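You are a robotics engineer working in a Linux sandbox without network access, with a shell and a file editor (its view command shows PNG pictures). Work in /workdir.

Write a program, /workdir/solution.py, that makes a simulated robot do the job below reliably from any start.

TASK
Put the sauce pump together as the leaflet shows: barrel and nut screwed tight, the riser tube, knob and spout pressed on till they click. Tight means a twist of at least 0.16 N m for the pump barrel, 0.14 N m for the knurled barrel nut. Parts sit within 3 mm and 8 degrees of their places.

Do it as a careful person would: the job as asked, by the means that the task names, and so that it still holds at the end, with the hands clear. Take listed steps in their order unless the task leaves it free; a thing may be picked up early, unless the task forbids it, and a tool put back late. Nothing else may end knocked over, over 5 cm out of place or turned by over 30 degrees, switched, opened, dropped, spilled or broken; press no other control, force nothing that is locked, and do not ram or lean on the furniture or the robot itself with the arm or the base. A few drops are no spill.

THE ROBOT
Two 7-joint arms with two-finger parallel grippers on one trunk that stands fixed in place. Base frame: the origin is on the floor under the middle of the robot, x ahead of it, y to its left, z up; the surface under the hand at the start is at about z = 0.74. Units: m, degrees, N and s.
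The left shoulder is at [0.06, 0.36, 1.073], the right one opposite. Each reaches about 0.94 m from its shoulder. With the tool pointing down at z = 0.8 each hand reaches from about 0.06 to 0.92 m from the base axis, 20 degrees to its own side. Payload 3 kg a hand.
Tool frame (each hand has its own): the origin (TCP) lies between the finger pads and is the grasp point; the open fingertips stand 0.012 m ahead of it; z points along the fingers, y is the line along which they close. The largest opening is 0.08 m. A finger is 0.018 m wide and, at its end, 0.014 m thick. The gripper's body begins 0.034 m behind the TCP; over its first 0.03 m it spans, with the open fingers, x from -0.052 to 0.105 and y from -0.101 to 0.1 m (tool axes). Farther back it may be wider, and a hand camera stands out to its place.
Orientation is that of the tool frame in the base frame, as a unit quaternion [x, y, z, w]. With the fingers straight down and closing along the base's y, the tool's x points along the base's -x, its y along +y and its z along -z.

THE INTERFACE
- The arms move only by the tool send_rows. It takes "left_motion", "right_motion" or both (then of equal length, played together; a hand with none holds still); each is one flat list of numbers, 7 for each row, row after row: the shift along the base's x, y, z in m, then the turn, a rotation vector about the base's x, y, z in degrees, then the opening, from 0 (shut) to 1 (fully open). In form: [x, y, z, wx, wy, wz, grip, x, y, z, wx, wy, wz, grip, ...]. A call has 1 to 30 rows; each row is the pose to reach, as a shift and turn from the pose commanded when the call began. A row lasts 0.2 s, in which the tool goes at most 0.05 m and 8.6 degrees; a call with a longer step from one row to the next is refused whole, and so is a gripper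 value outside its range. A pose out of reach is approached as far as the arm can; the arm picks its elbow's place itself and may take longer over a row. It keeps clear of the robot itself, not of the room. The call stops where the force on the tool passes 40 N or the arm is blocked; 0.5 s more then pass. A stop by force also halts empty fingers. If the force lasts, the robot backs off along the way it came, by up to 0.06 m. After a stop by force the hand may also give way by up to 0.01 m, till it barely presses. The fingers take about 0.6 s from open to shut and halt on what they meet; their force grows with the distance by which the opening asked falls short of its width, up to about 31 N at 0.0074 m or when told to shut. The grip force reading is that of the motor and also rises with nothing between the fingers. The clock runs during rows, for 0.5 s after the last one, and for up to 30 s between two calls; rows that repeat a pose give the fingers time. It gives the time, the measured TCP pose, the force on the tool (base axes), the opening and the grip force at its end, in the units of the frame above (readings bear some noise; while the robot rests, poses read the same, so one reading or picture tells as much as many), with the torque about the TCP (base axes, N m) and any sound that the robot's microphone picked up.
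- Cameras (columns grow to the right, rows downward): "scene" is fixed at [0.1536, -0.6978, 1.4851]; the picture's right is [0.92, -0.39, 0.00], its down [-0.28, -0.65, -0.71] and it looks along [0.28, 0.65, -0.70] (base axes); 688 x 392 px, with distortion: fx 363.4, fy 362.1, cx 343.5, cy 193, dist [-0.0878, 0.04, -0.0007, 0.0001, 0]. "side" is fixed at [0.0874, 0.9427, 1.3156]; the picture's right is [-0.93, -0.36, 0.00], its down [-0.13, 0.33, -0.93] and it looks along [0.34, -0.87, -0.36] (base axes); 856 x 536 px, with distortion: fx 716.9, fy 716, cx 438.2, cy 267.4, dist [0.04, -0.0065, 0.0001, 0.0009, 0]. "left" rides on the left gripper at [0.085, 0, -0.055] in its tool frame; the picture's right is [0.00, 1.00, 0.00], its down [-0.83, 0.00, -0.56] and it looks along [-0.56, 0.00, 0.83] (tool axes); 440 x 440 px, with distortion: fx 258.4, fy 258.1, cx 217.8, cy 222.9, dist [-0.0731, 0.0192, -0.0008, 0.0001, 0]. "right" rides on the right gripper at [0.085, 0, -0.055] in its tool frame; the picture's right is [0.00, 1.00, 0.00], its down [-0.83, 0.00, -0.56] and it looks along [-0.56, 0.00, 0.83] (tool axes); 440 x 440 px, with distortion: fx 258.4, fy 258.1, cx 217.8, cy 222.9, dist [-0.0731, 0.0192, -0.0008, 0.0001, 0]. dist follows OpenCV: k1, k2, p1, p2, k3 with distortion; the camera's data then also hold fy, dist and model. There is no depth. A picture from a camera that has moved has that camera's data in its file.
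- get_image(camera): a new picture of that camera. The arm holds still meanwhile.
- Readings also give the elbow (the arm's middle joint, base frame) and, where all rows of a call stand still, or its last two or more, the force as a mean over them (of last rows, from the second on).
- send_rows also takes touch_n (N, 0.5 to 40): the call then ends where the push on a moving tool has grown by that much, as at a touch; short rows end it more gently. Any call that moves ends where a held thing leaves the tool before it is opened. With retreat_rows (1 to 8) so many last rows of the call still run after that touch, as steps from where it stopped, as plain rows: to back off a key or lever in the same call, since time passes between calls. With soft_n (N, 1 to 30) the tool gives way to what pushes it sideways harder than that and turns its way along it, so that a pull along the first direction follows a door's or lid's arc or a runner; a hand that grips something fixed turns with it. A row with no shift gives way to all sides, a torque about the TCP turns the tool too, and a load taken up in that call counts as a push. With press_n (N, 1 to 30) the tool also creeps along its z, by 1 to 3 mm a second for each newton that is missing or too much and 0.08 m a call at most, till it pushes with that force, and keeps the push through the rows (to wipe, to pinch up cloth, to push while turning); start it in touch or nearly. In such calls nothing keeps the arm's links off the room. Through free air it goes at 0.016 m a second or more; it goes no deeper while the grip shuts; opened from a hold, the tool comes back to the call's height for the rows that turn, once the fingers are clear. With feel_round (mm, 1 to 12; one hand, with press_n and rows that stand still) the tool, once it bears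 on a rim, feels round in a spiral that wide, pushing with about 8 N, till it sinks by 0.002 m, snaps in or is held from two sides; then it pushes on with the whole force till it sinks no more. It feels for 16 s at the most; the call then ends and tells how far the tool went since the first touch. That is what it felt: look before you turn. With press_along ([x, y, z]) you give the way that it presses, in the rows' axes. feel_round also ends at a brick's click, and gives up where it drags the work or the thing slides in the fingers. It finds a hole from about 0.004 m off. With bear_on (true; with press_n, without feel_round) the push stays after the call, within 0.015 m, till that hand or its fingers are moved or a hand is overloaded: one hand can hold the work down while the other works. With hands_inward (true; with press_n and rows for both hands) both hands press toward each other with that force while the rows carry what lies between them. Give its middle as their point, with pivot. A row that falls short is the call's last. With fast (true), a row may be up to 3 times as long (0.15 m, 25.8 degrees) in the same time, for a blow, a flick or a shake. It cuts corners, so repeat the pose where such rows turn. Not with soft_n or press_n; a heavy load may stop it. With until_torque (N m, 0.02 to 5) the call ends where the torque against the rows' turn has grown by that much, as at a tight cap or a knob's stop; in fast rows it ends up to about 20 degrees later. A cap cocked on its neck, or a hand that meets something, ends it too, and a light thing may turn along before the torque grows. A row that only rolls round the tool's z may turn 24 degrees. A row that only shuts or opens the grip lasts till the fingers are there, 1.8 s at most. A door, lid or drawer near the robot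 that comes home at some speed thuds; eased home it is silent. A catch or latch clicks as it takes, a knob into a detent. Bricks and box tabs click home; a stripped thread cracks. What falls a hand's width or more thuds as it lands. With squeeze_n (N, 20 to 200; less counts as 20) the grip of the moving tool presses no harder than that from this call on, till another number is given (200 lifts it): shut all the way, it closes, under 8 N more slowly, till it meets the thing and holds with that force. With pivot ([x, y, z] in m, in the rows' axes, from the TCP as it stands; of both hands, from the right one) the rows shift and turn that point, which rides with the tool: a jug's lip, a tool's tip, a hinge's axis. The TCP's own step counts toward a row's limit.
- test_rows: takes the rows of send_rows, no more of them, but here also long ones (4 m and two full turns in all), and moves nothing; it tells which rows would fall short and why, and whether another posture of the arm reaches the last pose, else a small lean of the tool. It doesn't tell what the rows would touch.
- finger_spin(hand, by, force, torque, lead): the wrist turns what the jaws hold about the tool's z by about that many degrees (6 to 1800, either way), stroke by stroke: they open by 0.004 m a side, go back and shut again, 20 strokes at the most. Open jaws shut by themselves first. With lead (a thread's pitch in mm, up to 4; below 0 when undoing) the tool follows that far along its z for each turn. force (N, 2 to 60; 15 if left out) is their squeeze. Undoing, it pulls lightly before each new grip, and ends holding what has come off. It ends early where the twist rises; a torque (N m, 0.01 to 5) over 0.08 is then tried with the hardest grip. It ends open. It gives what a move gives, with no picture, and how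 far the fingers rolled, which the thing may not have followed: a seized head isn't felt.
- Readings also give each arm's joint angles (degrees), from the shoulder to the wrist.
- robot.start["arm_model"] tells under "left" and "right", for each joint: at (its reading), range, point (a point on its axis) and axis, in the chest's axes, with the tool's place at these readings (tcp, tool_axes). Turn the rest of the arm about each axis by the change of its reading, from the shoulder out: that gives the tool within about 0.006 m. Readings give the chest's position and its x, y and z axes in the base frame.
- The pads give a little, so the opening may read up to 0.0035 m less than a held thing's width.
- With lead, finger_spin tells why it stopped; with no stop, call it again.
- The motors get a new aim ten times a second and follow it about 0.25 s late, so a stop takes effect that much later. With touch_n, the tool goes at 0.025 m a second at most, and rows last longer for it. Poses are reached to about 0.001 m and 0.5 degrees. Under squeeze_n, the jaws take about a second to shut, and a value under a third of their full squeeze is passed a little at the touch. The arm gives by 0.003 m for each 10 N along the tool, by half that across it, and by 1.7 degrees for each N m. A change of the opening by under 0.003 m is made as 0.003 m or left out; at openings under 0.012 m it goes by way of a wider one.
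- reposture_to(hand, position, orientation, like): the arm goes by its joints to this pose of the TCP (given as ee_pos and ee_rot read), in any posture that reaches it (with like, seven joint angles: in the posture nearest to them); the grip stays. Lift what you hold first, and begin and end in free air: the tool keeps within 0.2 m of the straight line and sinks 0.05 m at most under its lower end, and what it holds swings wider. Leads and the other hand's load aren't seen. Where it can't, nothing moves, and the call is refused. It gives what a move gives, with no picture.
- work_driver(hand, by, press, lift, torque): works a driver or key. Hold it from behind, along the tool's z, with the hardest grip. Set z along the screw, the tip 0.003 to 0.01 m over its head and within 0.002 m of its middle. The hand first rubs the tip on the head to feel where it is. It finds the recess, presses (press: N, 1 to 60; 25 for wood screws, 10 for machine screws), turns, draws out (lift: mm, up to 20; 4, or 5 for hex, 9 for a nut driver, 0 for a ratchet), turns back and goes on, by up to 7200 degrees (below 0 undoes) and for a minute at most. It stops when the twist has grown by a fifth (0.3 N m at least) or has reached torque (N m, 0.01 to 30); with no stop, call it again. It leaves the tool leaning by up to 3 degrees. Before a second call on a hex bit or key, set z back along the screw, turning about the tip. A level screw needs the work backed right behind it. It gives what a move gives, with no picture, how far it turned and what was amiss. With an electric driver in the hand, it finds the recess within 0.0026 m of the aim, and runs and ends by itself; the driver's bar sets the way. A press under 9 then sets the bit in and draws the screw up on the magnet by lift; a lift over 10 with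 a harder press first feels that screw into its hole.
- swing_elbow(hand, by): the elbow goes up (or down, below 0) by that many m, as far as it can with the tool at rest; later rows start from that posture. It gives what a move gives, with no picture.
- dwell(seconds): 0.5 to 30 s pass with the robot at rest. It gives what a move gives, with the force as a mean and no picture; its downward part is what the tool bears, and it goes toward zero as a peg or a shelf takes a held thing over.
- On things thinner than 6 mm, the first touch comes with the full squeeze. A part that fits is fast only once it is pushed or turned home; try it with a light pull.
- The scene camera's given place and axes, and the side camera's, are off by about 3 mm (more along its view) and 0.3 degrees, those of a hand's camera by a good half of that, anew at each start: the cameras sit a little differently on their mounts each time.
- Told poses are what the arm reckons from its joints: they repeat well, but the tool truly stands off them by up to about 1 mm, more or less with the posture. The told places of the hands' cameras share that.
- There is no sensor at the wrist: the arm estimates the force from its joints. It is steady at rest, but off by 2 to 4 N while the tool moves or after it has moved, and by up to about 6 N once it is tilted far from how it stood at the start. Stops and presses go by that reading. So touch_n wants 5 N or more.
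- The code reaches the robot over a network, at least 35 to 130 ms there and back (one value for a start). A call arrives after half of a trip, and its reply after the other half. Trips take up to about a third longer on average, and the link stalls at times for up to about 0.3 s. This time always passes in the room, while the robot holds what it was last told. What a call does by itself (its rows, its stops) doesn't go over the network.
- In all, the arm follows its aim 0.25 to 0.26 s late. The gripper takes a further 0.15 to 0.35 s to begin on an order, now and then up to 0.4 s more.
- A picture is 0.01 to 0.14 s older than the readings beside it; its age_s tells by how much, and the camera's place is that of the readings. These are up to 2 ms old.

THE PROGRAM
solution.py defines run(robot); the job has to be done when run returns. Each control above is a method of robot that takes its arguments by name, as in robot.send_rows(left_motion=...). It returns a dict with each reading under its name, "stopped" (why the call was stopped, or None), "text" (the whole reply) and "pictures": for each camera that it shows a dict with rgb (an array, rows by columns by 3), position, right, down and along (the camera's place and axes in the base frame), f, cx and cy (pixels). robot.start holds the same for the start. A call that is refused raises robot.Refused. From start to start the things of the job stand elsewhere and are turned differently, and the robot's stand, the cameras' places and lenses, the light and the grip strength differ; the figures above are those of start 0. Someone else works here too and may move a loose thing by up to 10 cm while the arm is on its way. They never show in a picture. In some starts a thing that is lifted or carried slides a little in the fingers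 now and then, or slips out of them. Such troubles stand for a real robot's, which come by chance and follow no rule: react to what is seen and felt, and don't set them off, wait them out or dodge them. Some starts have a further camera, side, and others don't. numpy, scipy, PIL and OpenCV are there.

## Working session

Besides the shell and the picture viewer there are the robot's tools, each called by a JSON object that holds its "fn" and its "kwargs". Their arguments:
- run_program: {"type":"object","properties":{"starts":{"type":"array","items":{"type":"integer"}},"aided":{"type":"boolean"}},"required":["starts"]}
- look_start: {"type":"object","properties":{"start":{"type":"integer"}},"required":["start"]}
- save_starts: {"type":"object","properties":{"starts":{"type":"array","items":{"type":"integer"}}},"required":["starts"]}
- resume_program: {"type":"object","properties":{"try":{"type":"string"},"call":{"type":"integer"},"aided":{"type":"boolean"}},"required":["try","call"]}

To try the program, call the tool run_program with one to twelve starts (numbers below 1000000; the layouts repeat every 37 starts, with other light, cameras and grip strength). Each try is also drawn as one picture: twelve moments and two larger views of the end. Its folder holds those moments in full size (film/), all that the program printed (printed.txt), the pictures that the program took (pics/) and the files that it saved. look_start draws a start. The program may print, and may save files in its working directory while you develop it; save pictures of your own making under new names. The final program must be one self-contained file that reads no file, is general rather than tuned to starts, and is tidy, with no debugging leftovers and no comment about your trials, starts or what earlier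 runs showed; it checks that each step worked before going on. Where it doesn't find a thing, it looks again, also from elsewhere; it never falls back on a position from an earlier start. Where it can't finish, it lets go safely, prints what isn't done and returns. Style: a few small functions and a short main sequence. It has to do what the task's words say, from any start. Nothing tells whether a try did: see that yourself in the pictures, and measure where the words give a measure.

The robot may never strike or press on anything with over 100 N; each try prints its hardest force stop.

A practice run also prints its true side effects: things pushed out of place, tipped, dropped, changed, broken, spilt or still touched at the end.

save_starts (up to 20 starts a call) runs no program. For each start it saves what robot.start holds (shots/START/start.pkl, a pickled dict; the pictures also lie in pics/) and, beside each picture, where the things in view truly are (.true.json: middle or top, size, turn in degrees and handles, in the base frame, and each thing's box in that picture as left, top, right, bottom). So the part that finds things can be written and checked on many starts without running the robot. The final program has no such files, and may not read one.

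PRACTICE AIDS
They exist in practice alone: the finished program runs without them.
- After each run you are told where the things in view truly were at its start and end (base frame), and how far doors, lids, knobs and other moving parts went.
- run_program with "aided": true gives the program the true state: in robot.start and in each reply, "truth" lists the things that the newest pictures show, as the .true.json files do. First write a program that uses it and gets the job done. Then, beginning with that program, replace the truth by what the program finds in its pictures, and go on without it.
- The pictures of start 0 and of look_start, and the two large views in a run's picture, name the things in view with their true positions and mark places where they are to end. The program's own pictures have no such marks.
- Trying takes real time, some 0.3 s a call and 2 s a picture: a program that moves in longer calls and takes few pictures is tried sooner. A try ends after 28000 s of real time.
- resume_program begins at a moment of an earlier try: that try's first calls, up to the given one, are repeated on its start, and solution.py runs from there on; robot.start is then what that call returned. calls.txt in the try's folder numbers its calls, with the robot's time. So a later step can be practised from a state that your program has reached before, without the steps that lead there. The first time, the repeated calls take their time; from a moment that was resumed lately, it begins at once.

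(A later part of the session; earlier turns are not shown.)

```bash
cd /workdir; ls; ls src; wc -l src/*; cat dev/mk.sh; cat dev/shots.py; ls runs/056_start263 runs/056_start263/pics | head -120
```

```text
dev
old
pics
runs
shots
solution.py
src
src_bak1
src_bak2
src_bak3
src_bak4
src_bak5
src_bak6
src_bak7
src_bak8
src_bak9
start0
v.png
00_head.py
10_solids.py
20_parts.py
30_vision.py
35_search.py
40_scene.py
45_arms.py
50_hands.py
55_looking.py
60_grasps.py
70_steps.py
90_main.py
  119 src/00_head.py
  240 src/10_solids.py
   96 src/20_parts.py
  153 src/30_vision.py
  156 src/35_search.py
  113 src/40_scene.py
   72 src/45_arms.py
  245 src/50_hands.py
  166 src/55_looking.py
  174 src/60_grasps.py
  230 src/70_steps.py
   66 src/90_main.py
 1830 total
#!/bin/bash
# mk.sh final | mk.sh [python lines appended after the debug layer]
cd /workdir
if [ "$1" = final ]; then cat src/*.py > solution.py; else (cat src/*.py dev/debug.py; for l in "$@"; do echo "$l"; done) > solution.py; fi
python3 -c "exec(compile(open('solution.py').read(),'s','exec'))" && wc -l solution.py
exec(open('/workdir/dev/ev.py').read())
def shots(run,lo,hi):
    calls=[l.split() for l in open(f'/workdir/runs/{run}/calls.txt') if l[0].isdigit()]
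    out=[]
    for c in calls:
        if c[-1]=='get_image' and lo<=int(c[0])<=hi:
            f=picfile(run,int(c[0]),None); d=json.load(open(f[:-4]+'.json'))
            out.append((int(c[0]),float(c[1]),f,pose_from(d['position'],[d['right'],d['down'],d['along']])@inverse(CAMERA)))
    return out
def picture(f):
    d=json.load(open(f[:-4]+'.json')); d['rgb']=np.array(Image.open(f).convert('RGB'))
    cam=pose_from(d['position'],[d['right'],d['down'],d['along']]); return Picture(d,cam,[(fingers(0.08,1.5),cam@inverse(CAMERA))])
def show(items,cols=4):
    ims=[]
    for run,n in items:
        im=np.array(Image.open(picfile(run,n,None)).convert('RGB')); cv2.putText(im,f'{run[-3:]} {n}',(5,20),0,0.6,(255,0,0),2); ims.append(im)
    sheet(ims,cols)
class Lens:
    """offline calibration of a hand camera from the survey pictures"""
    def __init__(s,run,side):
        S=[x for x in shots(run,0,40) if side in x[2]][:5]; P=[picture(x[2]) for x in S]
        s.pose,s.lens,s.run=S[-1][3],CAMERA[:3,3].copy(),run
        Hand.calibrate(s,P)
    def pic(s,n,width=0.08):
        x=shots(s.run,n,n)[0]; d=json.load(open(x[2][:-4]+'.json')); d['rgb']=np.array(Image.open(x[2]).convert('RGB'))
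        cam=pose_from(carry(x[3],s.lens),[d['right'],d['down'],d['along']]); return Picture(d,cam,[(fingers(width,1.5),x[3])]),x[3]
runs/056_start263:
calls.txt
film
film.png
pics
printed.txt
solution.py

runs/056_start263/pics:
000_left.json
000_left.png
000_right.json
000_right.png
000_scene.json
000_scene.png
000_side.json
000_side.png
002_left.json
002_left.png
004_right.json
004_right.png
008_left.json
008_left.png
011_left.json
011_left.png
013_left.json
013_left.png
016_left.json
016_left.png
020_right.json
020_right.png
023_right.json
023_right.png
025_right.json
025_right.png
028_right.json
028_right.png
032_left.json
032_left.png
035_left.json
035_left.png
038_left.json
038_left.png
045_left.json
045_left.png
048_left.json
048_left.png
056_left.json
056_left.png
059_left.json
059_left.png
061_left.json
061_left.png
064_left.json
064_left.png
071_left.json
071_left.png
073_left.json
073_left.png
082_left.json
082_left.png
084_left.json
084_left.png
087_left.json
087_left.png
089_left.json
089_left.png
097_left.json
097_left.png
100_left.json
100_left.png
110_left.json
110_left.png
112_left.json
112_left.png
115_left.json
115_left.png
117_left.json
117_left.png
124_left.json
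124_left.png
126_left.json
126_left.png
138_right.json
138_right.png
147_right.json
147_right.png
156_right.json
156_right.png
165_right.json
165_right.png
174_right.json
174_right.png
183_right.json
183_right.png
191_right.json
191_right.png
200_right.json
200_right.png
205_left.json
205_left.png
207_left.json
207_left.png
212_left.json
212_left.png
218_left.json
218_left.png
221_left.json
221_left.png
225_right.json
225_right.png
233_right.json
233_right.png
235_right.json
235_right.png
258_left.json
258_left.png
261_left.json
261_left.png
264_right.json
```

```bash
cd /workdir; cat src/00_head.py src/20_parts.py src/45_arms.py src/50_hands.py
```

```text
"""Assembles the sauce pump in the order of its leaflet.

Every part has a solid model. The hand cameras find a part by fitting the model's
edges to their pictures; the same models serve to choose grasps that touch nothing else.
Poses are 4 x 4 matrices in the base frame, in metres.
"""
import collections
import copy
import functools
import heapq
import itertools

import cv2
import numpy as np
from scipy.spatial import cKDTree
from scipy.spatial.transform import Rotation

MM = 0.001
TABLE_Z = 0.74
HANDS = ("left", "right")
RANDOM = np.random.default_rng(0)


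class Trouble(Exception):
    """A step could not be done."""


# ---------------------------------------------------------------- poses

def shift(x=0.0, y=0.0, z=0.0):
    pose = np.eye(4)
    pose[:3, 3] = x, y, z
    return pose


def turn(x=0.0, y=0.0, z=0.0):
    """The turn by a rotation vector in degrees."""
    pose = np.eye(4)
    pose[:3, :3] = cv2.Rodrigues(np.radians([x, y, z]))[0]
    return pose


def pose_from(position, axes):
    return shift(*position) @ turn(*Rotation.from_matrix(np.transpose(axes)).as_rotvec(degrees=True))


def inverse(pose):
    return np.linalg.inv(pose)


def carry(pose, points):
    return np.asarray(points) @ pose[:3, :3].T + pose[:3, 3]


def rotation_vector(pose):
    return Rotation.from_matrix(pose[:3, :3]).as_rotvec(degrees=True)


def unit(v):
    return v / (np.linalg.norm(v, axis=-1, keepdims=True) + 1e-12)


def apart(a, b):
    """The distance between two poses."""
    return np.linalg.norm(a[:3, 3] - b[:3, 3])


def turn_between(a, b):
    """The angle between two poses."""
    return np.degrees(np.arccos(np.clip((a[:3, :3] * b[:3, :3]).sum() / 2 - 0.5, -1, 1)))


def angle(a, b):
    return np.degrees(np.arctan2(np.linalg.norm(np.cross(a, b)), np.dot(a, b)))


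def swing(a, b):
    """The shortest turn that takes direction a to direction b."""
    axis = np.cross(a, b)
    if np.linalg.norm(axis) < 1e-9:
        axis = np.cross(a, [0.6, 0.8, 0.01])
    return turn(*unit(axis) * angle(a, b))


def about(point, motion):
    """The motion, taken about the point instead of the origin."""
    return shift(*point) @ motion @ shift(*-np.asarray(point))


def spun(pose, frame, angles):
    """The pose, turned by each of the angles about the z axis of a frame in it."""
    return [pose @ frame @ turn(z=degrees) @ inverse(frame) for degrees in angles]


def under(pose):
    """The point on the table under a pose."""
    return np.r_[pose[:2, 3], TABLE_Z]


def heading(pose):
    return np.degrees(np.arctan2(pose[1, 0], pose[0, 0]))


def wrapped(degrees):
    return (degrees + 180) % 360 - 180


def lines(*corners, step=0.045):
    """Poses a row apart that lead in straight lines from the first corner through the others, and come to rest at each."""
    poses = []
    for start, end in zip(corners, corners[1:]):
        count = int(np.ceil(max(apart(start, end) / step, turn_between(start, end) / 7.5) - 1e-4))
        way, spin = (end - start)[:3, 3], rotation_vector(end @ inverse(start))
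        poses += [shift(*way * share) @ about(start[:3, 3], turn(*spin * share)) @ start for share in np.linspace(0, 1, count + 1)[1:]] + [end] * (count > 0)
    return poses


UP = np.array([0.0, 0.0, 1.0])
DOWN = turn(y=180)


# ---------------------------------------------------------------- the things, in millimetres, each from the middle of its foot
# The table, the wall at its end and the void before it are given from the middle of the barrel board.

SOCKET_GAP = 66.3
SLAB = ((-155, -110, 0), (155, 110, 12.5))
LEAFLET_COLUMN = 80
LEAFLET_GRID = ([((0, y, 14.5), (0, y, 275.5)) for y in range(-200, 201, LEAFLET_COLUMN)]
                + [((0, -200, z), (0, 200, z)) for z in (6, 14.5, 101.5, 188.5, 275.5)])
SHAPES = {
    "table": [Plate((-220, -870, -100), (600, 760, 0), drawn=False)],
    "wall": [Plate((-1000, -1870, 0), (1000, -870, 1000), drawn=False)],
    "void": [Box((-800, -870, -1), (-208, 760, 0), drawn=False)],
    "barrel board": [Plate(*SLAB, spacing=4), Tube(7.7, 13, 21, 4.8, rims=(1,)).at(-115, 0), Tube(7.7, 13, 21, 4.8, rims=(1,)).at(-115, -70),
                     Tube(18.4, 13, 20.5, rims=(1,)).at(-110, 68), Tube(15.3, 20.5, 24, rims=(1,)).at(-110, 68),
                     Tube(10.9, 13, 27, rims=(1,)).at(-19.5, -50), Tube(15.2, 13, 27, rims=(1,)).at(100, 60),
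                     Tube(15.8, 13, 35, 11.6, rims=(1,)).at(100, -50)],
    "lid board": [Plate(*SLAB, spacing=4), Tube(5, 13, 21, rims=(1,)).at(-85, -75), Tube(5.5, 13, 24, rims=(1,)).at(0, -75),
                  Box((60, -63, 13), (140, -57, 25)), Box((60, 56, 13), (140, 62, 25))],
    "leaflet": [Drawing((0, -210, 0), (60, 210, 308), LEAFLET_GRID, 6).at(turned=turn(y=30))],
    "print": [Box((0, -210, 22), (1, 210, 308), drawn=False).at(turned=turn(y=30))],
    "block": [Plate((-50, -99.2, 0), (50, 50.8, 5.5), corner=12), Box((-8.8, -49, 5.5), (8.8, -26, 23.3)),
              Tube(26.8, 5.5, 28.5, 12.7), Tube(26.8, 28.5, 48, 22.1, rims=(1,)),
              Tube(17, 5.5, 27.5, 9.8).at(y=-SOCKET_GAP), Tube(17, 27.5, 48, 12.7, rims=(1,)).at(y=-SOCKET_GAP)],
    "large ball": [Ball(11)],
    "small ball": [Ball(8)],
    "seal": [Tube(20.2, 0, 5.6, 17.3)],
    "barrel": [Tube(19.9, 0, 70, 16.8, rims=(0,)), Tube(25.9, 70, 73, 16.8), Tube(20, 73, 89, 16.8)],
    "riser": [Tube(10.9, 0, 76), Tube(15.9, 76, 79.5), Tube(10.9, 79.5, 123.4), Tube(10.9, 123.4, 125, top=9.4, rims=(1,)),
              Tube(6.8, 125, 135.7), Tube(6.8, 135.7, 137, top=4.7, rims=(1,))],
    "lid": [Plate((-48.2, -104.2, 0), (48.2, 45.8, 2.5), [(0, 0, 20.8), (0, -SOCKET_GAP, 11.8)]),
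            Box((-50.7, -104.2, 0), (-48.2, 45.8, 13.7)), Box((48.2, -104.2, 0), (50.7, 45.8, 13.7))],
    "spring": [Coil(16, 1.2, 55, 7)],
    "plunger": [Tube(16.4, 0, 12.3), Tube(6.9, 12.3, 96), Tube(3.9, 96, 107.5)],
    "nut": [Tube(25.2, 0, 14, 20.4, rims=(0,)), Tube(25.2, 14, 18, 7.8, rims=(1,))],
    "yellow collar": [Tube(14.9, 0, 12, 7.5)],
    "green collar": [Tube(14.9, 0, 12, 7.5)],
    "knob": [Tube(18.9, 0, 18), Tube(18.9, 18, 24, top=13, rims=(1,))],
    "spout": [Tube(11.9, 0, 24, 7.8, rims=(0,)), Tube(11.9, 24, 28, top=8), pipe((-11, 0, 20.1), (-73, 0, 28.8), 5.6),
              pipe((-73, 0, 28.8), (-84, 0, 21.7), 5.6), pipe((-84, 0, 21.7), (-84.5, 0, 6.7), 5.6, rims=(1,))],
}
SPOUT_PIPE = shift(-11 * MM, 0, 20.1 * MM) @ turn(y=-82)
BOARDS = {"barrel board": ("block", "seal", "barrel", "plunger", "spring", "riser", "large ball", "small ball"),
          "lid board": ("yellow collar", "green collar", "lid", "knob", "nut", "spout")}
FIXTURES = ("table", "wall", "leaflet", *BOARDS)
BALLS = ("large ball", "small ball")
LONG = ("barrel", "riser", "spring", "plunger")
ALIKE_AT_BOTH_ENDS = ("seal", "spring", "yellow collar", "green collar")
LEVELS, LID_LEVEL = (0, 13, 22), 112
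COLOURS = {"seal": "red", "knob": "black", "yellow collar": "yellow", "green collar": "green"}
# How a thing may lie: its turn about x, or about x and y.
ROLLS = collections.defaultdict(lambda: (0, 0, 30, 55, 90, 180), {
    **dict.fromkeys(("block", *BALLS), (0,)), **dict.fromkeys(LONG, (0, 82, 90, 98)), "spout": range(0, 360, 30),
    "lid": (0, 0, 0, 12, -12, 33, -33, (0, 33), (0, -33))})

# In the leaflet's order: where each part ends in the block's frame, what it goes onto, and how low the tool may follow it.
Place = collections.namedtuple("Place", "y z mate lowest", defaults=(0,))
PLACES = {
    "large ball": Place(0, 6, "block", 62),
    "small ball": Place(-SOCKET_GAP, 12, "block", 62),
    "seal": Place(0, 30, "block", 49),
    "barrel": Place(0, 36, "block"),
    "riser": Place(-SOCKET_GAP, 30, "block"),
    "lid": Place(0, 110, "riser"),
    "spring": Place(0, 30, "barrel", 142),
    "plunger": Place(0, 85, "barrel"),
    "nut": Place(0, 114, "plunger", 163),
    "yellow collar": Place(0, 132, "plunger", 163),
    "green collar": Place(0, 144, "plunger", 171),
    "knob": Place(0, 183, "plunger"),
    "spout": Place(-SOCKET_GAP, 155, "riser"),
}
SCREWED, PRESSED, KEYED = ("barrel", "nut"), ("riser", "knob", "spout"), ("lid", "spout")
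SUNK = (*BALLS, "seal", "spring")
THREAD_LENGTH, THREAD_PITCH, STROKE_STEP = 6 * MM, 2 * MM, 6
TIGHT = 0.18  # N m
TRIES = 8

OPEN = 0.08
ARM_GIVE = 1.7  # degrees for each N m
WRIST = np.array([0, 0, -0.2, 1])
CAMERA = shift(0.085, 0, -0.055) @ turn(y=-34.24) @ turn(z=90)
PAD_LINES = [((9.3, 1, 9.13), (9.3, 12.3, 9.13)), ((9.3, 2, -5.72), (9.3, 7.5, -5.72)), ((9.3, 9.12, -4.7), (9.17, 9.12, 7.9)),
             ((9.3, 14, -4.7), (9.12, 14, 7.9)), ((-8.1, 1.5, -5.79), (-8.1, 7, -5.79)), ((-7, 8.2, -5.72), (8.3, 8.2, -5.72))]
PAD_EDGES = [Drawing((0, 0, 0), (0, 0, 0), [[(x, side * (40 + y), z) for x, y, z in line] for line in PAD_LINES for side in (1, -1)], 1)]
PALM = [Box((-21, -102, -66), (21, 102, -34)), Box((-31, -102, -100), (31, 102, -66)), Box((-52, -17, -83), (-21, 17, -43)),
        Box((68, -15, -88), (108, 15, -48)), Box((21, -15, -100), (90, 15, -75)), Tube(45, -260, -100), Box((-25, 0, -150), (25, 90, -110))]


def fingers(width, extra=0):
    """The fingers in the tool frame at that opening, grown by extra millimetres."""
    inner = width / MM / 2
    steps = ((9, 0, 14, -6, 12), (10.5, 3, 19, -18, -6), (10.5, 7, 26, -34, -18))
    return [Box((-x - extra, inner + near - extra, z0 - extra), (x + extra, inner + far + extra, z1 + extra), drawn=False).at(turned=turn(z=side))
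            for x, near, far, z0, z1 in steps for side in (0, 180)]


# ---------------------------------------------------------------- the arms

class Arm:
    """The kinematics of one arm. Methods take rows of joint angles in degrees."""
    SEEDS = np.array([(0, 10, swivel, 120, wrist, 50, roll) for swivel in (0, 30, -30) for wrist in (0, 90, -90) for roll in (-150, -45, 60)], float)

    def __init__(self, start, side):
        model, chest = start["arm_model"][side], pose_from(start["chest position"], start["chest axes"])
        self.points, self.axes = carry(chest, model["point"]), unit(model["axis"] @ chest[:3, :3].T)
        self.at, self.limits = np.array(model["at"]), np.transpose(model["range"])
        self.tool = chest @ pose_from(model["tcp"], model["tool_axes"])

    def links(self, joints):
        """How each link has moved since the start."""
        turns = (np.radians(joints - self.at)[..., None] * self.axes).reshape(-1, 3)
        moves = poses_at(np.tile(self.points, (len(joints), 1)), turns).reshape(-1, 7, 4, 4) @ [shift(*-point) for point in self.points]
        return np.stack(list(itertools.accumulate(moves.swapaxes(0, 1), np.matmul)), 1)

    def tools(self, joints):
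        return self.links(joints)[:, -1] @ self.tool

    def sweep(self, *rows):
        """The tool's poses, a short step apart, while the joints move evenly from each row to the next."""
        poses = self.tools(np.vstack([np.linspace(start[0], end[0], 300) for start, end in zip(rows, rows[1:])]))
        steps = np.cumsum([max(apart(a, b) / 0.03, turn_between(a, b) / 6) for a, b in zip(poses, poses[1:])]).astype(int)
        return list(poses[1:][np.diff(steps, append=-1) != 0])

    def solve(self, goal, joints, free=(1, 1, 1, 1, 1, 1, 1)):
        """Moves the free joints as little as needed to bring the tool to the goal; gives the rows and a cost for each."""
        for _ in range(40):
            links = self.links(joints)
            tools, axes = links[:, -1] @ self.tool, np.einsum("njab,jb->nja", links[..., :3, :3], self.axes)
            points = np.einsum("njab,jb->nja", links[..., :3, :3], self.points) + links[..., :3, 3]
            error = np.c_[goal[:3, 3] - tools[:, :3, 3], 0.2 * Rotation.from_matrix(goal[:3, :3] @ tools[:, :3, :3].swapaxes(1, 2)).as_rotvec()]
            missed = np.linalg.norm(error, axis=1) > 1 * MM
            if not missed.any():
                break
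            slopes = np.dstack([np.cross(axes, tools[:, None, :3, 3] - points), 0.2 * axes]) * np.c_[list(free)]
            step = slopes @ np.linalg.solve(slopes.swapaxes(1, 2) @ slopes + 1e-4 * np.eye(6), error[..., None])
            joints = np.clip(joints + np.clip(np.degrees(step[..., 0]), -25, 25), *self.limits)
        room = np.minimum(joints - self.limits[0], self.limits[1] - joints)
        elbow = points[:, 3] - self.points[0]
        at_other_shoulder = np.linalg.norm(tools[:, :3] @ WRIST - self.points[0] * (1, -1, 1), axis=1) < 0.21
        elbow_astray = (elbow[:, 1] * np.sign(self.points[0, 1]) > 0.11) | (elbow[:, 2] < 0)
        awkward = missed | (room.min(1) < 4) | (abs(joints[:, 4]) > 125) | elbow_astray | at_other_shoulder
        return joints, np.where(awkward, np.inf, np.exp(-room / 15).sum(1) + abs(joints[:, 2]) / 30 + abs(joints[:, 4]) / 200)

    def trace(self, joints, poses):
        """Follows the poses from each row; gives the last rows and the highest costs on the way."""
        worst = np.zeros(len(joints))
        for pose in poses:
            joints, costs = self.solve(pose, joints)
            worst = np.maximum(worst, costs)
        return joints, worst

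    def posture(self, goal, *further):
        """The easiest row at the goal from which the further poses can be followed, and its cost: endless if there is none."""
        joints, costs = self.solve(goal, self.SEEDS, free=(1, 1, 0, 1, 1, 1, 1))
        if costs.min() < np.inf:
            costs[costs < np.inf] += self.trace(joints[costs < np.inf], further)[1]
        return joints[[costs.argmin()]], costs.min()

    def lifted(self, pose, joints, height):
        """The pose raised toward that height as far as the arm goes with ease, and the row there."""
        for higher in lines(pose, shift(z=max(0, height - pose[2, 3])) @ pose, step=0.02):
            moved, costs = self.solve(higher, joints)
            if costs[0] == np.inf and (self.solve(pose, joints)[1][0] < np.inf or abs(moved - joints).max() > 10):
                break
            pose, joints = higher, moved
        return pose, joints


# ---------------------------------------------------------------- the hands

PALM_SKIN = skin_of(PALM, 7 * MM)


def tool_at(x, y, z, yaw=0.0):
    return shift(x, y, z) @ turn(z=yaw) @ DOWN


@functools.lru_cache(None)
def finger_skin(millimetres):
    return skin_of(fingers(millimetres * MM), 3 * MM)


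@functools.lru_cache(None)
def part_skin(name):
    return skin_of(SHAPES[name], 6 * MM)


def crowding(pose, opening, bodies):
    """A cost for the gripper's nearness to the bodies; endless if it might touch them."""
    tips = gaps(carry(pose, finger_skin(round(opening / MM))), bodies)
    if tips.min() < 1 * MM:
        return np.inf
    palm = gaps(carry(pose, PALM_SKIN), bodies).min()
    return np.exp(-tips / (4 * MM)).sum() / 10 + 6 * np.exp(-palm / (5 * MM)) if palm > 2.5 * MM else np.inf


class Link:
    """The robot, with its latest readings and the number of clicks heard."""

    def __init__(self, robot):
        self.robot, self.readings, self.clicks = robot, dict(robot.start), 0

    def call(self, control, **arguments):
        try:
            reply = getattr(self.robot, control)(**arguments)
        except self.robot.Refused as refusal:
            raise Trouble(f"the robot refused {control}: {refusal}") from refusal
        self.readings.update(reply)
        self.clicks += any(sound in str(reply.get("heard")) for sound in ("snap", "click"))
        return reply


class Hand:
    """One arm with its gripper and camera. While it holds a part, hold is that part's pose in the tool frame."""

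    def __init__(self, link, scene, side):
        self.link, self.scene, self.side, self.arm = link, scene, side, Arm(link.readings, side)
        self.sign, self.shoulder = 1 if side == "left" else -1, self.arm.points[0]
        self.aim, self.opening, self.lens, self.failures = self.pose, OPEN, CAMERA[:3, 3], []
        self.other = self.part = self.grasp = self.hold = None

    def read(self, key):
        return self.link.readings[f"{self.side}_{key}"]

    @property
    def pose(self):
        return poses_at([self.read("ee_pos")], [Rotation.from_quat(self.read("ee_rot")).as_rotvec()])[0]

    @property
    def joints(self):
        return np.array([self.read("joint angles")])

    def bodies(self):
        """The gripper and what it holds."""
        held = [(SHAPES[self.part], self.pose @ self.hold)] if self.part else []
        return [(PALM + fingers(self.read("gripper_width")), self.pose), *held]

    def skin(self):
        """Points on the gripper and what it holds, in the tool frame."""
        held = [carry(self.hold, part_skin(self.part))] if self.part else []
        return np.vstack([PALM_SKIN, finger_skin(round(max(self.opening, self.read("gripper_width")) / MM)), *held])

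    def easy_yaw(self, point):
        """The tool's yaw at that point with the wrist in the middle of its range."""
        way = point - self.shoulder
        return np.degrees(np.arctan2(way[1], way[0])) - 45 * self.sign

    def strain(self, pose):
        """A rough cost for how awkward a pose is for the arm, and for being like one in which something went wrong."""
        wrist = pose[:3] @ WRIST
        roll = wrapped(heading(swing(pose[:3, 2], -UP) @ pose @ DOWN) - self.easy_yaw(wrist))
        cost = (roll / 130) ** 4 + angle(pose[:3, 2], -UP) / 30 + np.exp((abs(np.linalg.norm(wrist - self.shoulder) - 0.52) - 0.2) / 0.04)
        alike = [failure for failure in self.failures if apart(pose, failure) < 0.1 and angle(pose[:3, 2], failure[:3, 2]) < 12]
        return cost + sum(1 + 2 * (turn_between(pose, failure) < 20) for failure in alike)

    def motion(self, poses):
        """The rows for these poses, with turns that count on beyond half a turn."""
        rows, turned = [], np.zeros(3)
        for pose in poses:
            short = rotation_vector(pose @ inverse(self.aim))
            turned = min((short, short - 360 * unit(short)), key=lambda vector: np.linalg.norm(vector - turned))
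            rows += [*(pose - self.aim)[:3, 3], *turned, self.opening / OPEN]
        return {f"{self.side}_motion": [float(value) for value in rows]}

    def check_grip(self, stopped):
        if "left the tool" in str(stopped):
            self.link.call("dwell", seconds=1)
        if self.part and not self.grips():
            part, self.part = self.part, None
            self.scene.traces[part] = under(self.pose)
            raise Trouble(f"the {part} left the {self.side} hand")

    def follow(self, poses, **options):
        """Goes through the poses; tells why it stopped early, if it did."""
        stopped = None
        while poses and not stopped:
            turned = np.cumsum([turn_between(a, b) for a, b in zip([self.aim, *poses], poses[:30])])
            now, poses = poses[:sum(turned < 175)], poses[sum(turned < 175):]
            reply = self.link.call("send_rows", **self.motion(now), **options)
            stopped = reply["stopped"] or ("out of reach" if "out of reach" in reply["text"] else None)
            self.aim = self.pose if stopped or "press_n" in options else now[-1]
        self.check_grip(stopped)
        return stopped

    def pass_through(self, poses):
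        stopped = self.follow(poses)
        if stopped:
            raise Trouble(f"the {self.side} hand did not get through: {stopped}")

    def move(self, *corners, step=0.045):
        """Goes through free air in straight lines."""
        self.pass_through(lines(self.aim, *corners, step=step))

    def reposture(self, goal, joints):
        """Goes through free air by the joints. Where the robot declines, as it does to tip a held part far, rows trace the same way first."""
        place = {"position": goal[:3, 3].tolist(), "orientation": Rotation.from_matrix(goal[:3, :3]).as_quat().tolist()}
        for _ in range(2):
            try:
                stopped = self.link.call("reposture_to", hand=self.side, like=joints[0].tolist(), **place)["stopped"]
            except Trouble:
                self.pass_through(self.arm.sweep(self.joints, joints))
                continue
            self.aim = self.pose if stopped else goal
            self.check_grip(stopped)
            if stopped:
                raise Trouble(f"the {self.side} arm did not get through: {stopped}")
            break

    def effort(self, goal, *further):
        return self.arm.posture(goal, *further)[1]

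    def clears(self, poses):
        """Whether the gripper and its load keep off everything on that way, and more so far from its ends."""
        room, steps = least_gaps(self.skin()[::3], poses, self.scene.bodies() + self.other.bodies()), np.arange(len(poses))
        return (room > np.minimum(9 + 5 * np.minimum(steps, steps[::-1]), 20) * MM).all()

    def arrives(self, goal, *further):
        """Goes up, across over all things and down to the goal, if the arm can go on from there through the further poses.
        It crosses in a straight line where that leaves the elbow well placed, and swings up from the shoulder where the tool
        can't rise far enough. Balls, which bounce, are carried low and slowly."""
        (posture, effort), ball = self.arm.posture(goal, *further), self.part in BALLS
        lowest = (TABLE_Z + 0.04 if ball else self.scene.level()) - min((self.skin() @ pose[2, :3]).min() for pose in (self.aim, goal))
        for rise, swung in [(rise, 0) for rise in np.arange(0, 0.2, 0.02)] + [(0, 8), (0, 16), (0, 28)] if effort < np.inf else ():
            (first, start), (last, end) = self.arm.lifted(self.aim, self.joints, lowest + rise), self.arm.lifted(goal, posture, lowest + rise)
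            reached, costs = self.arm.trace(start, lines(first, last))
            straight = not swung and costs[0] < np.inf and abs(reached - end).max() < 20
            between = [row - (0, swung, 0, 0, 0, 0, 0) for row in (start, end) if swung]
            if self.clears(lines(first, last, step=0.03)[:-2] if straight else self.arm.sweep(start, *between, end)[:-1]):
                if not straight:
                    self.move(first)
                    for row in between:
                        self.reposture(self.arm.tools(row)[0], row)
                    self.reposture(last, end)
                self.move(*[first] * bool(straight), last, goal, step=0.012 if ball else 0.045)
                return True
        return False

    def travel(self, goal, *further):
        """Goes to the goal, which counts among the failures till it is reached."""
        self.failures.append(goal)
        if not self.arrives(goal, *further):
            raise Trouble(f"the {self.side} hand has no way to {goal[:3, 3].round(2)}")
        self.failures.pop()

    def settle(self, goal):
        """Goes to a pose close by and makes up for what the arm falls short of it."""
        for _ in range(2):
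            self.aim = self.pose
            if apart(self.aim, goal) > 0.3 * MM or turn_between(self.aim, goal) > 0.3:
                self.move(goal)

    def creep(self, goal, step=2.5 * MM):
        """Goes slowly in a straight line to the goal or a touch; gives the way that is left."""
        way = unit(goal[:3, 3] - self.aim[:3, 3])
        while True:
            before = self.pose
            stopped = self.follow(lines(self.aim, goal, step=step), touch_n=6)
            left = (goal - self.pose)[:3, 3] @ way
            if stopped == "out of reach":
                raise Trouble(f"the {self.side} hand is at the end of its reach")
            if stopped:
                self.aim = shift(*-left * way) @ goal
            if not stopped or apart(before, self.pose) < 1 * MM or left < 0.5 * MM:
                return left

    def jaws(self, opening):
        self.opening = opening
        self.follow([self.aim])

    def grips(self):
        return abs(self.read("gripper_width") - self.opening) > 1.5 * MM

    def release(self, opening):
        self.part = None
        self.jaws(opening)

    def park(self):
        """Takes the hand out of the way; an empty one so high that the other can reach under it."""
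        home = tool_at(0.36, 0.4 * self.sign, 1.1 if self.part else 1.35, yaw=-45 * self.sign)
        if apart(self.aim, home) > 0.01:
            self.travel(home)

    def look(self):
        data = self.link.call("get_image", camera=self.side)["pictures"][self.side]
        camera = pose_from(carry(self.pose, self.lens), [data["right"], data["down"], data["along"]])
        return Picture(data, camera, [(fingers(self.read("gripper_width"), 1.5), self.pose)])

    def views(self, point, rolls, height, aside=0.0, screens=()):
        """Pictures from about that height over the point, with the fingers pointing down and moved aside toward the camera:
        one for each roll that the arm can take without the screens hiding the point."""
        self.opening, inward = self.opening if self.part else OPEN, unit((self.shoulder - point) * (1, 1, 0))
        offsets = [nearer * inward + higher * UP for nearer in (0, 0.04, -0.04, 0.08, -0.08, 0.15) for higher in np.arange(0, 0.2, 0.015)]
        for roll in rolls:
            for place in point + height * UP + sorted(offsets, key=lambda offset: np.linalg.norm(offset * (2, 2, 1))):
                pose = tool_at(*place, yaw=self.easy_yaw(place) + roll * self.sign) @ shift(x=aside)
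                in_view = not hidden(point[None], carry(pose, self.lens), screens)[0]
                if in_view and gaps(carry(pose, self.skin()), self.scene.bodies()).min() > 20 * MM and self.arrives(pose):
                    yield self.look()
                    break

    def calibrate(self, pictures):
        """Finds where the lens really sits from where the pictures show the open fingers, and corrects the pictures."""
        last, tool = pictures[-1], self.pose
        data = {"rgb": np.mean([picture.image for picture in pictures], 0), "f": last.focal, "cx": last.centre[0], "cy": last.centre[1]}
        blend = Picture(data, inverse(tool) @ last.pose)
        guesses = [shift(*np.array(offset) * MM) for offset in itertools.product(range(-6, 7), range(-5, 6), range(-4, 5, 2))]
        guesses.sort(key=lambda guess: -blend.match(carry_edges(guess, PAD_EDGES[0].edges), 1.5)[2].sum())
        offset = best_fit(PAD_EDGES, guesses[:4], [blend], leeway(2, 2, 0.01, 0.01))[0][:3, 3]
        self.lens = self.lens - offset
        for picture in pictures:
            picture.pose = picture.pose @ shift(*-offset @ CAMERA[:3, :3])
```

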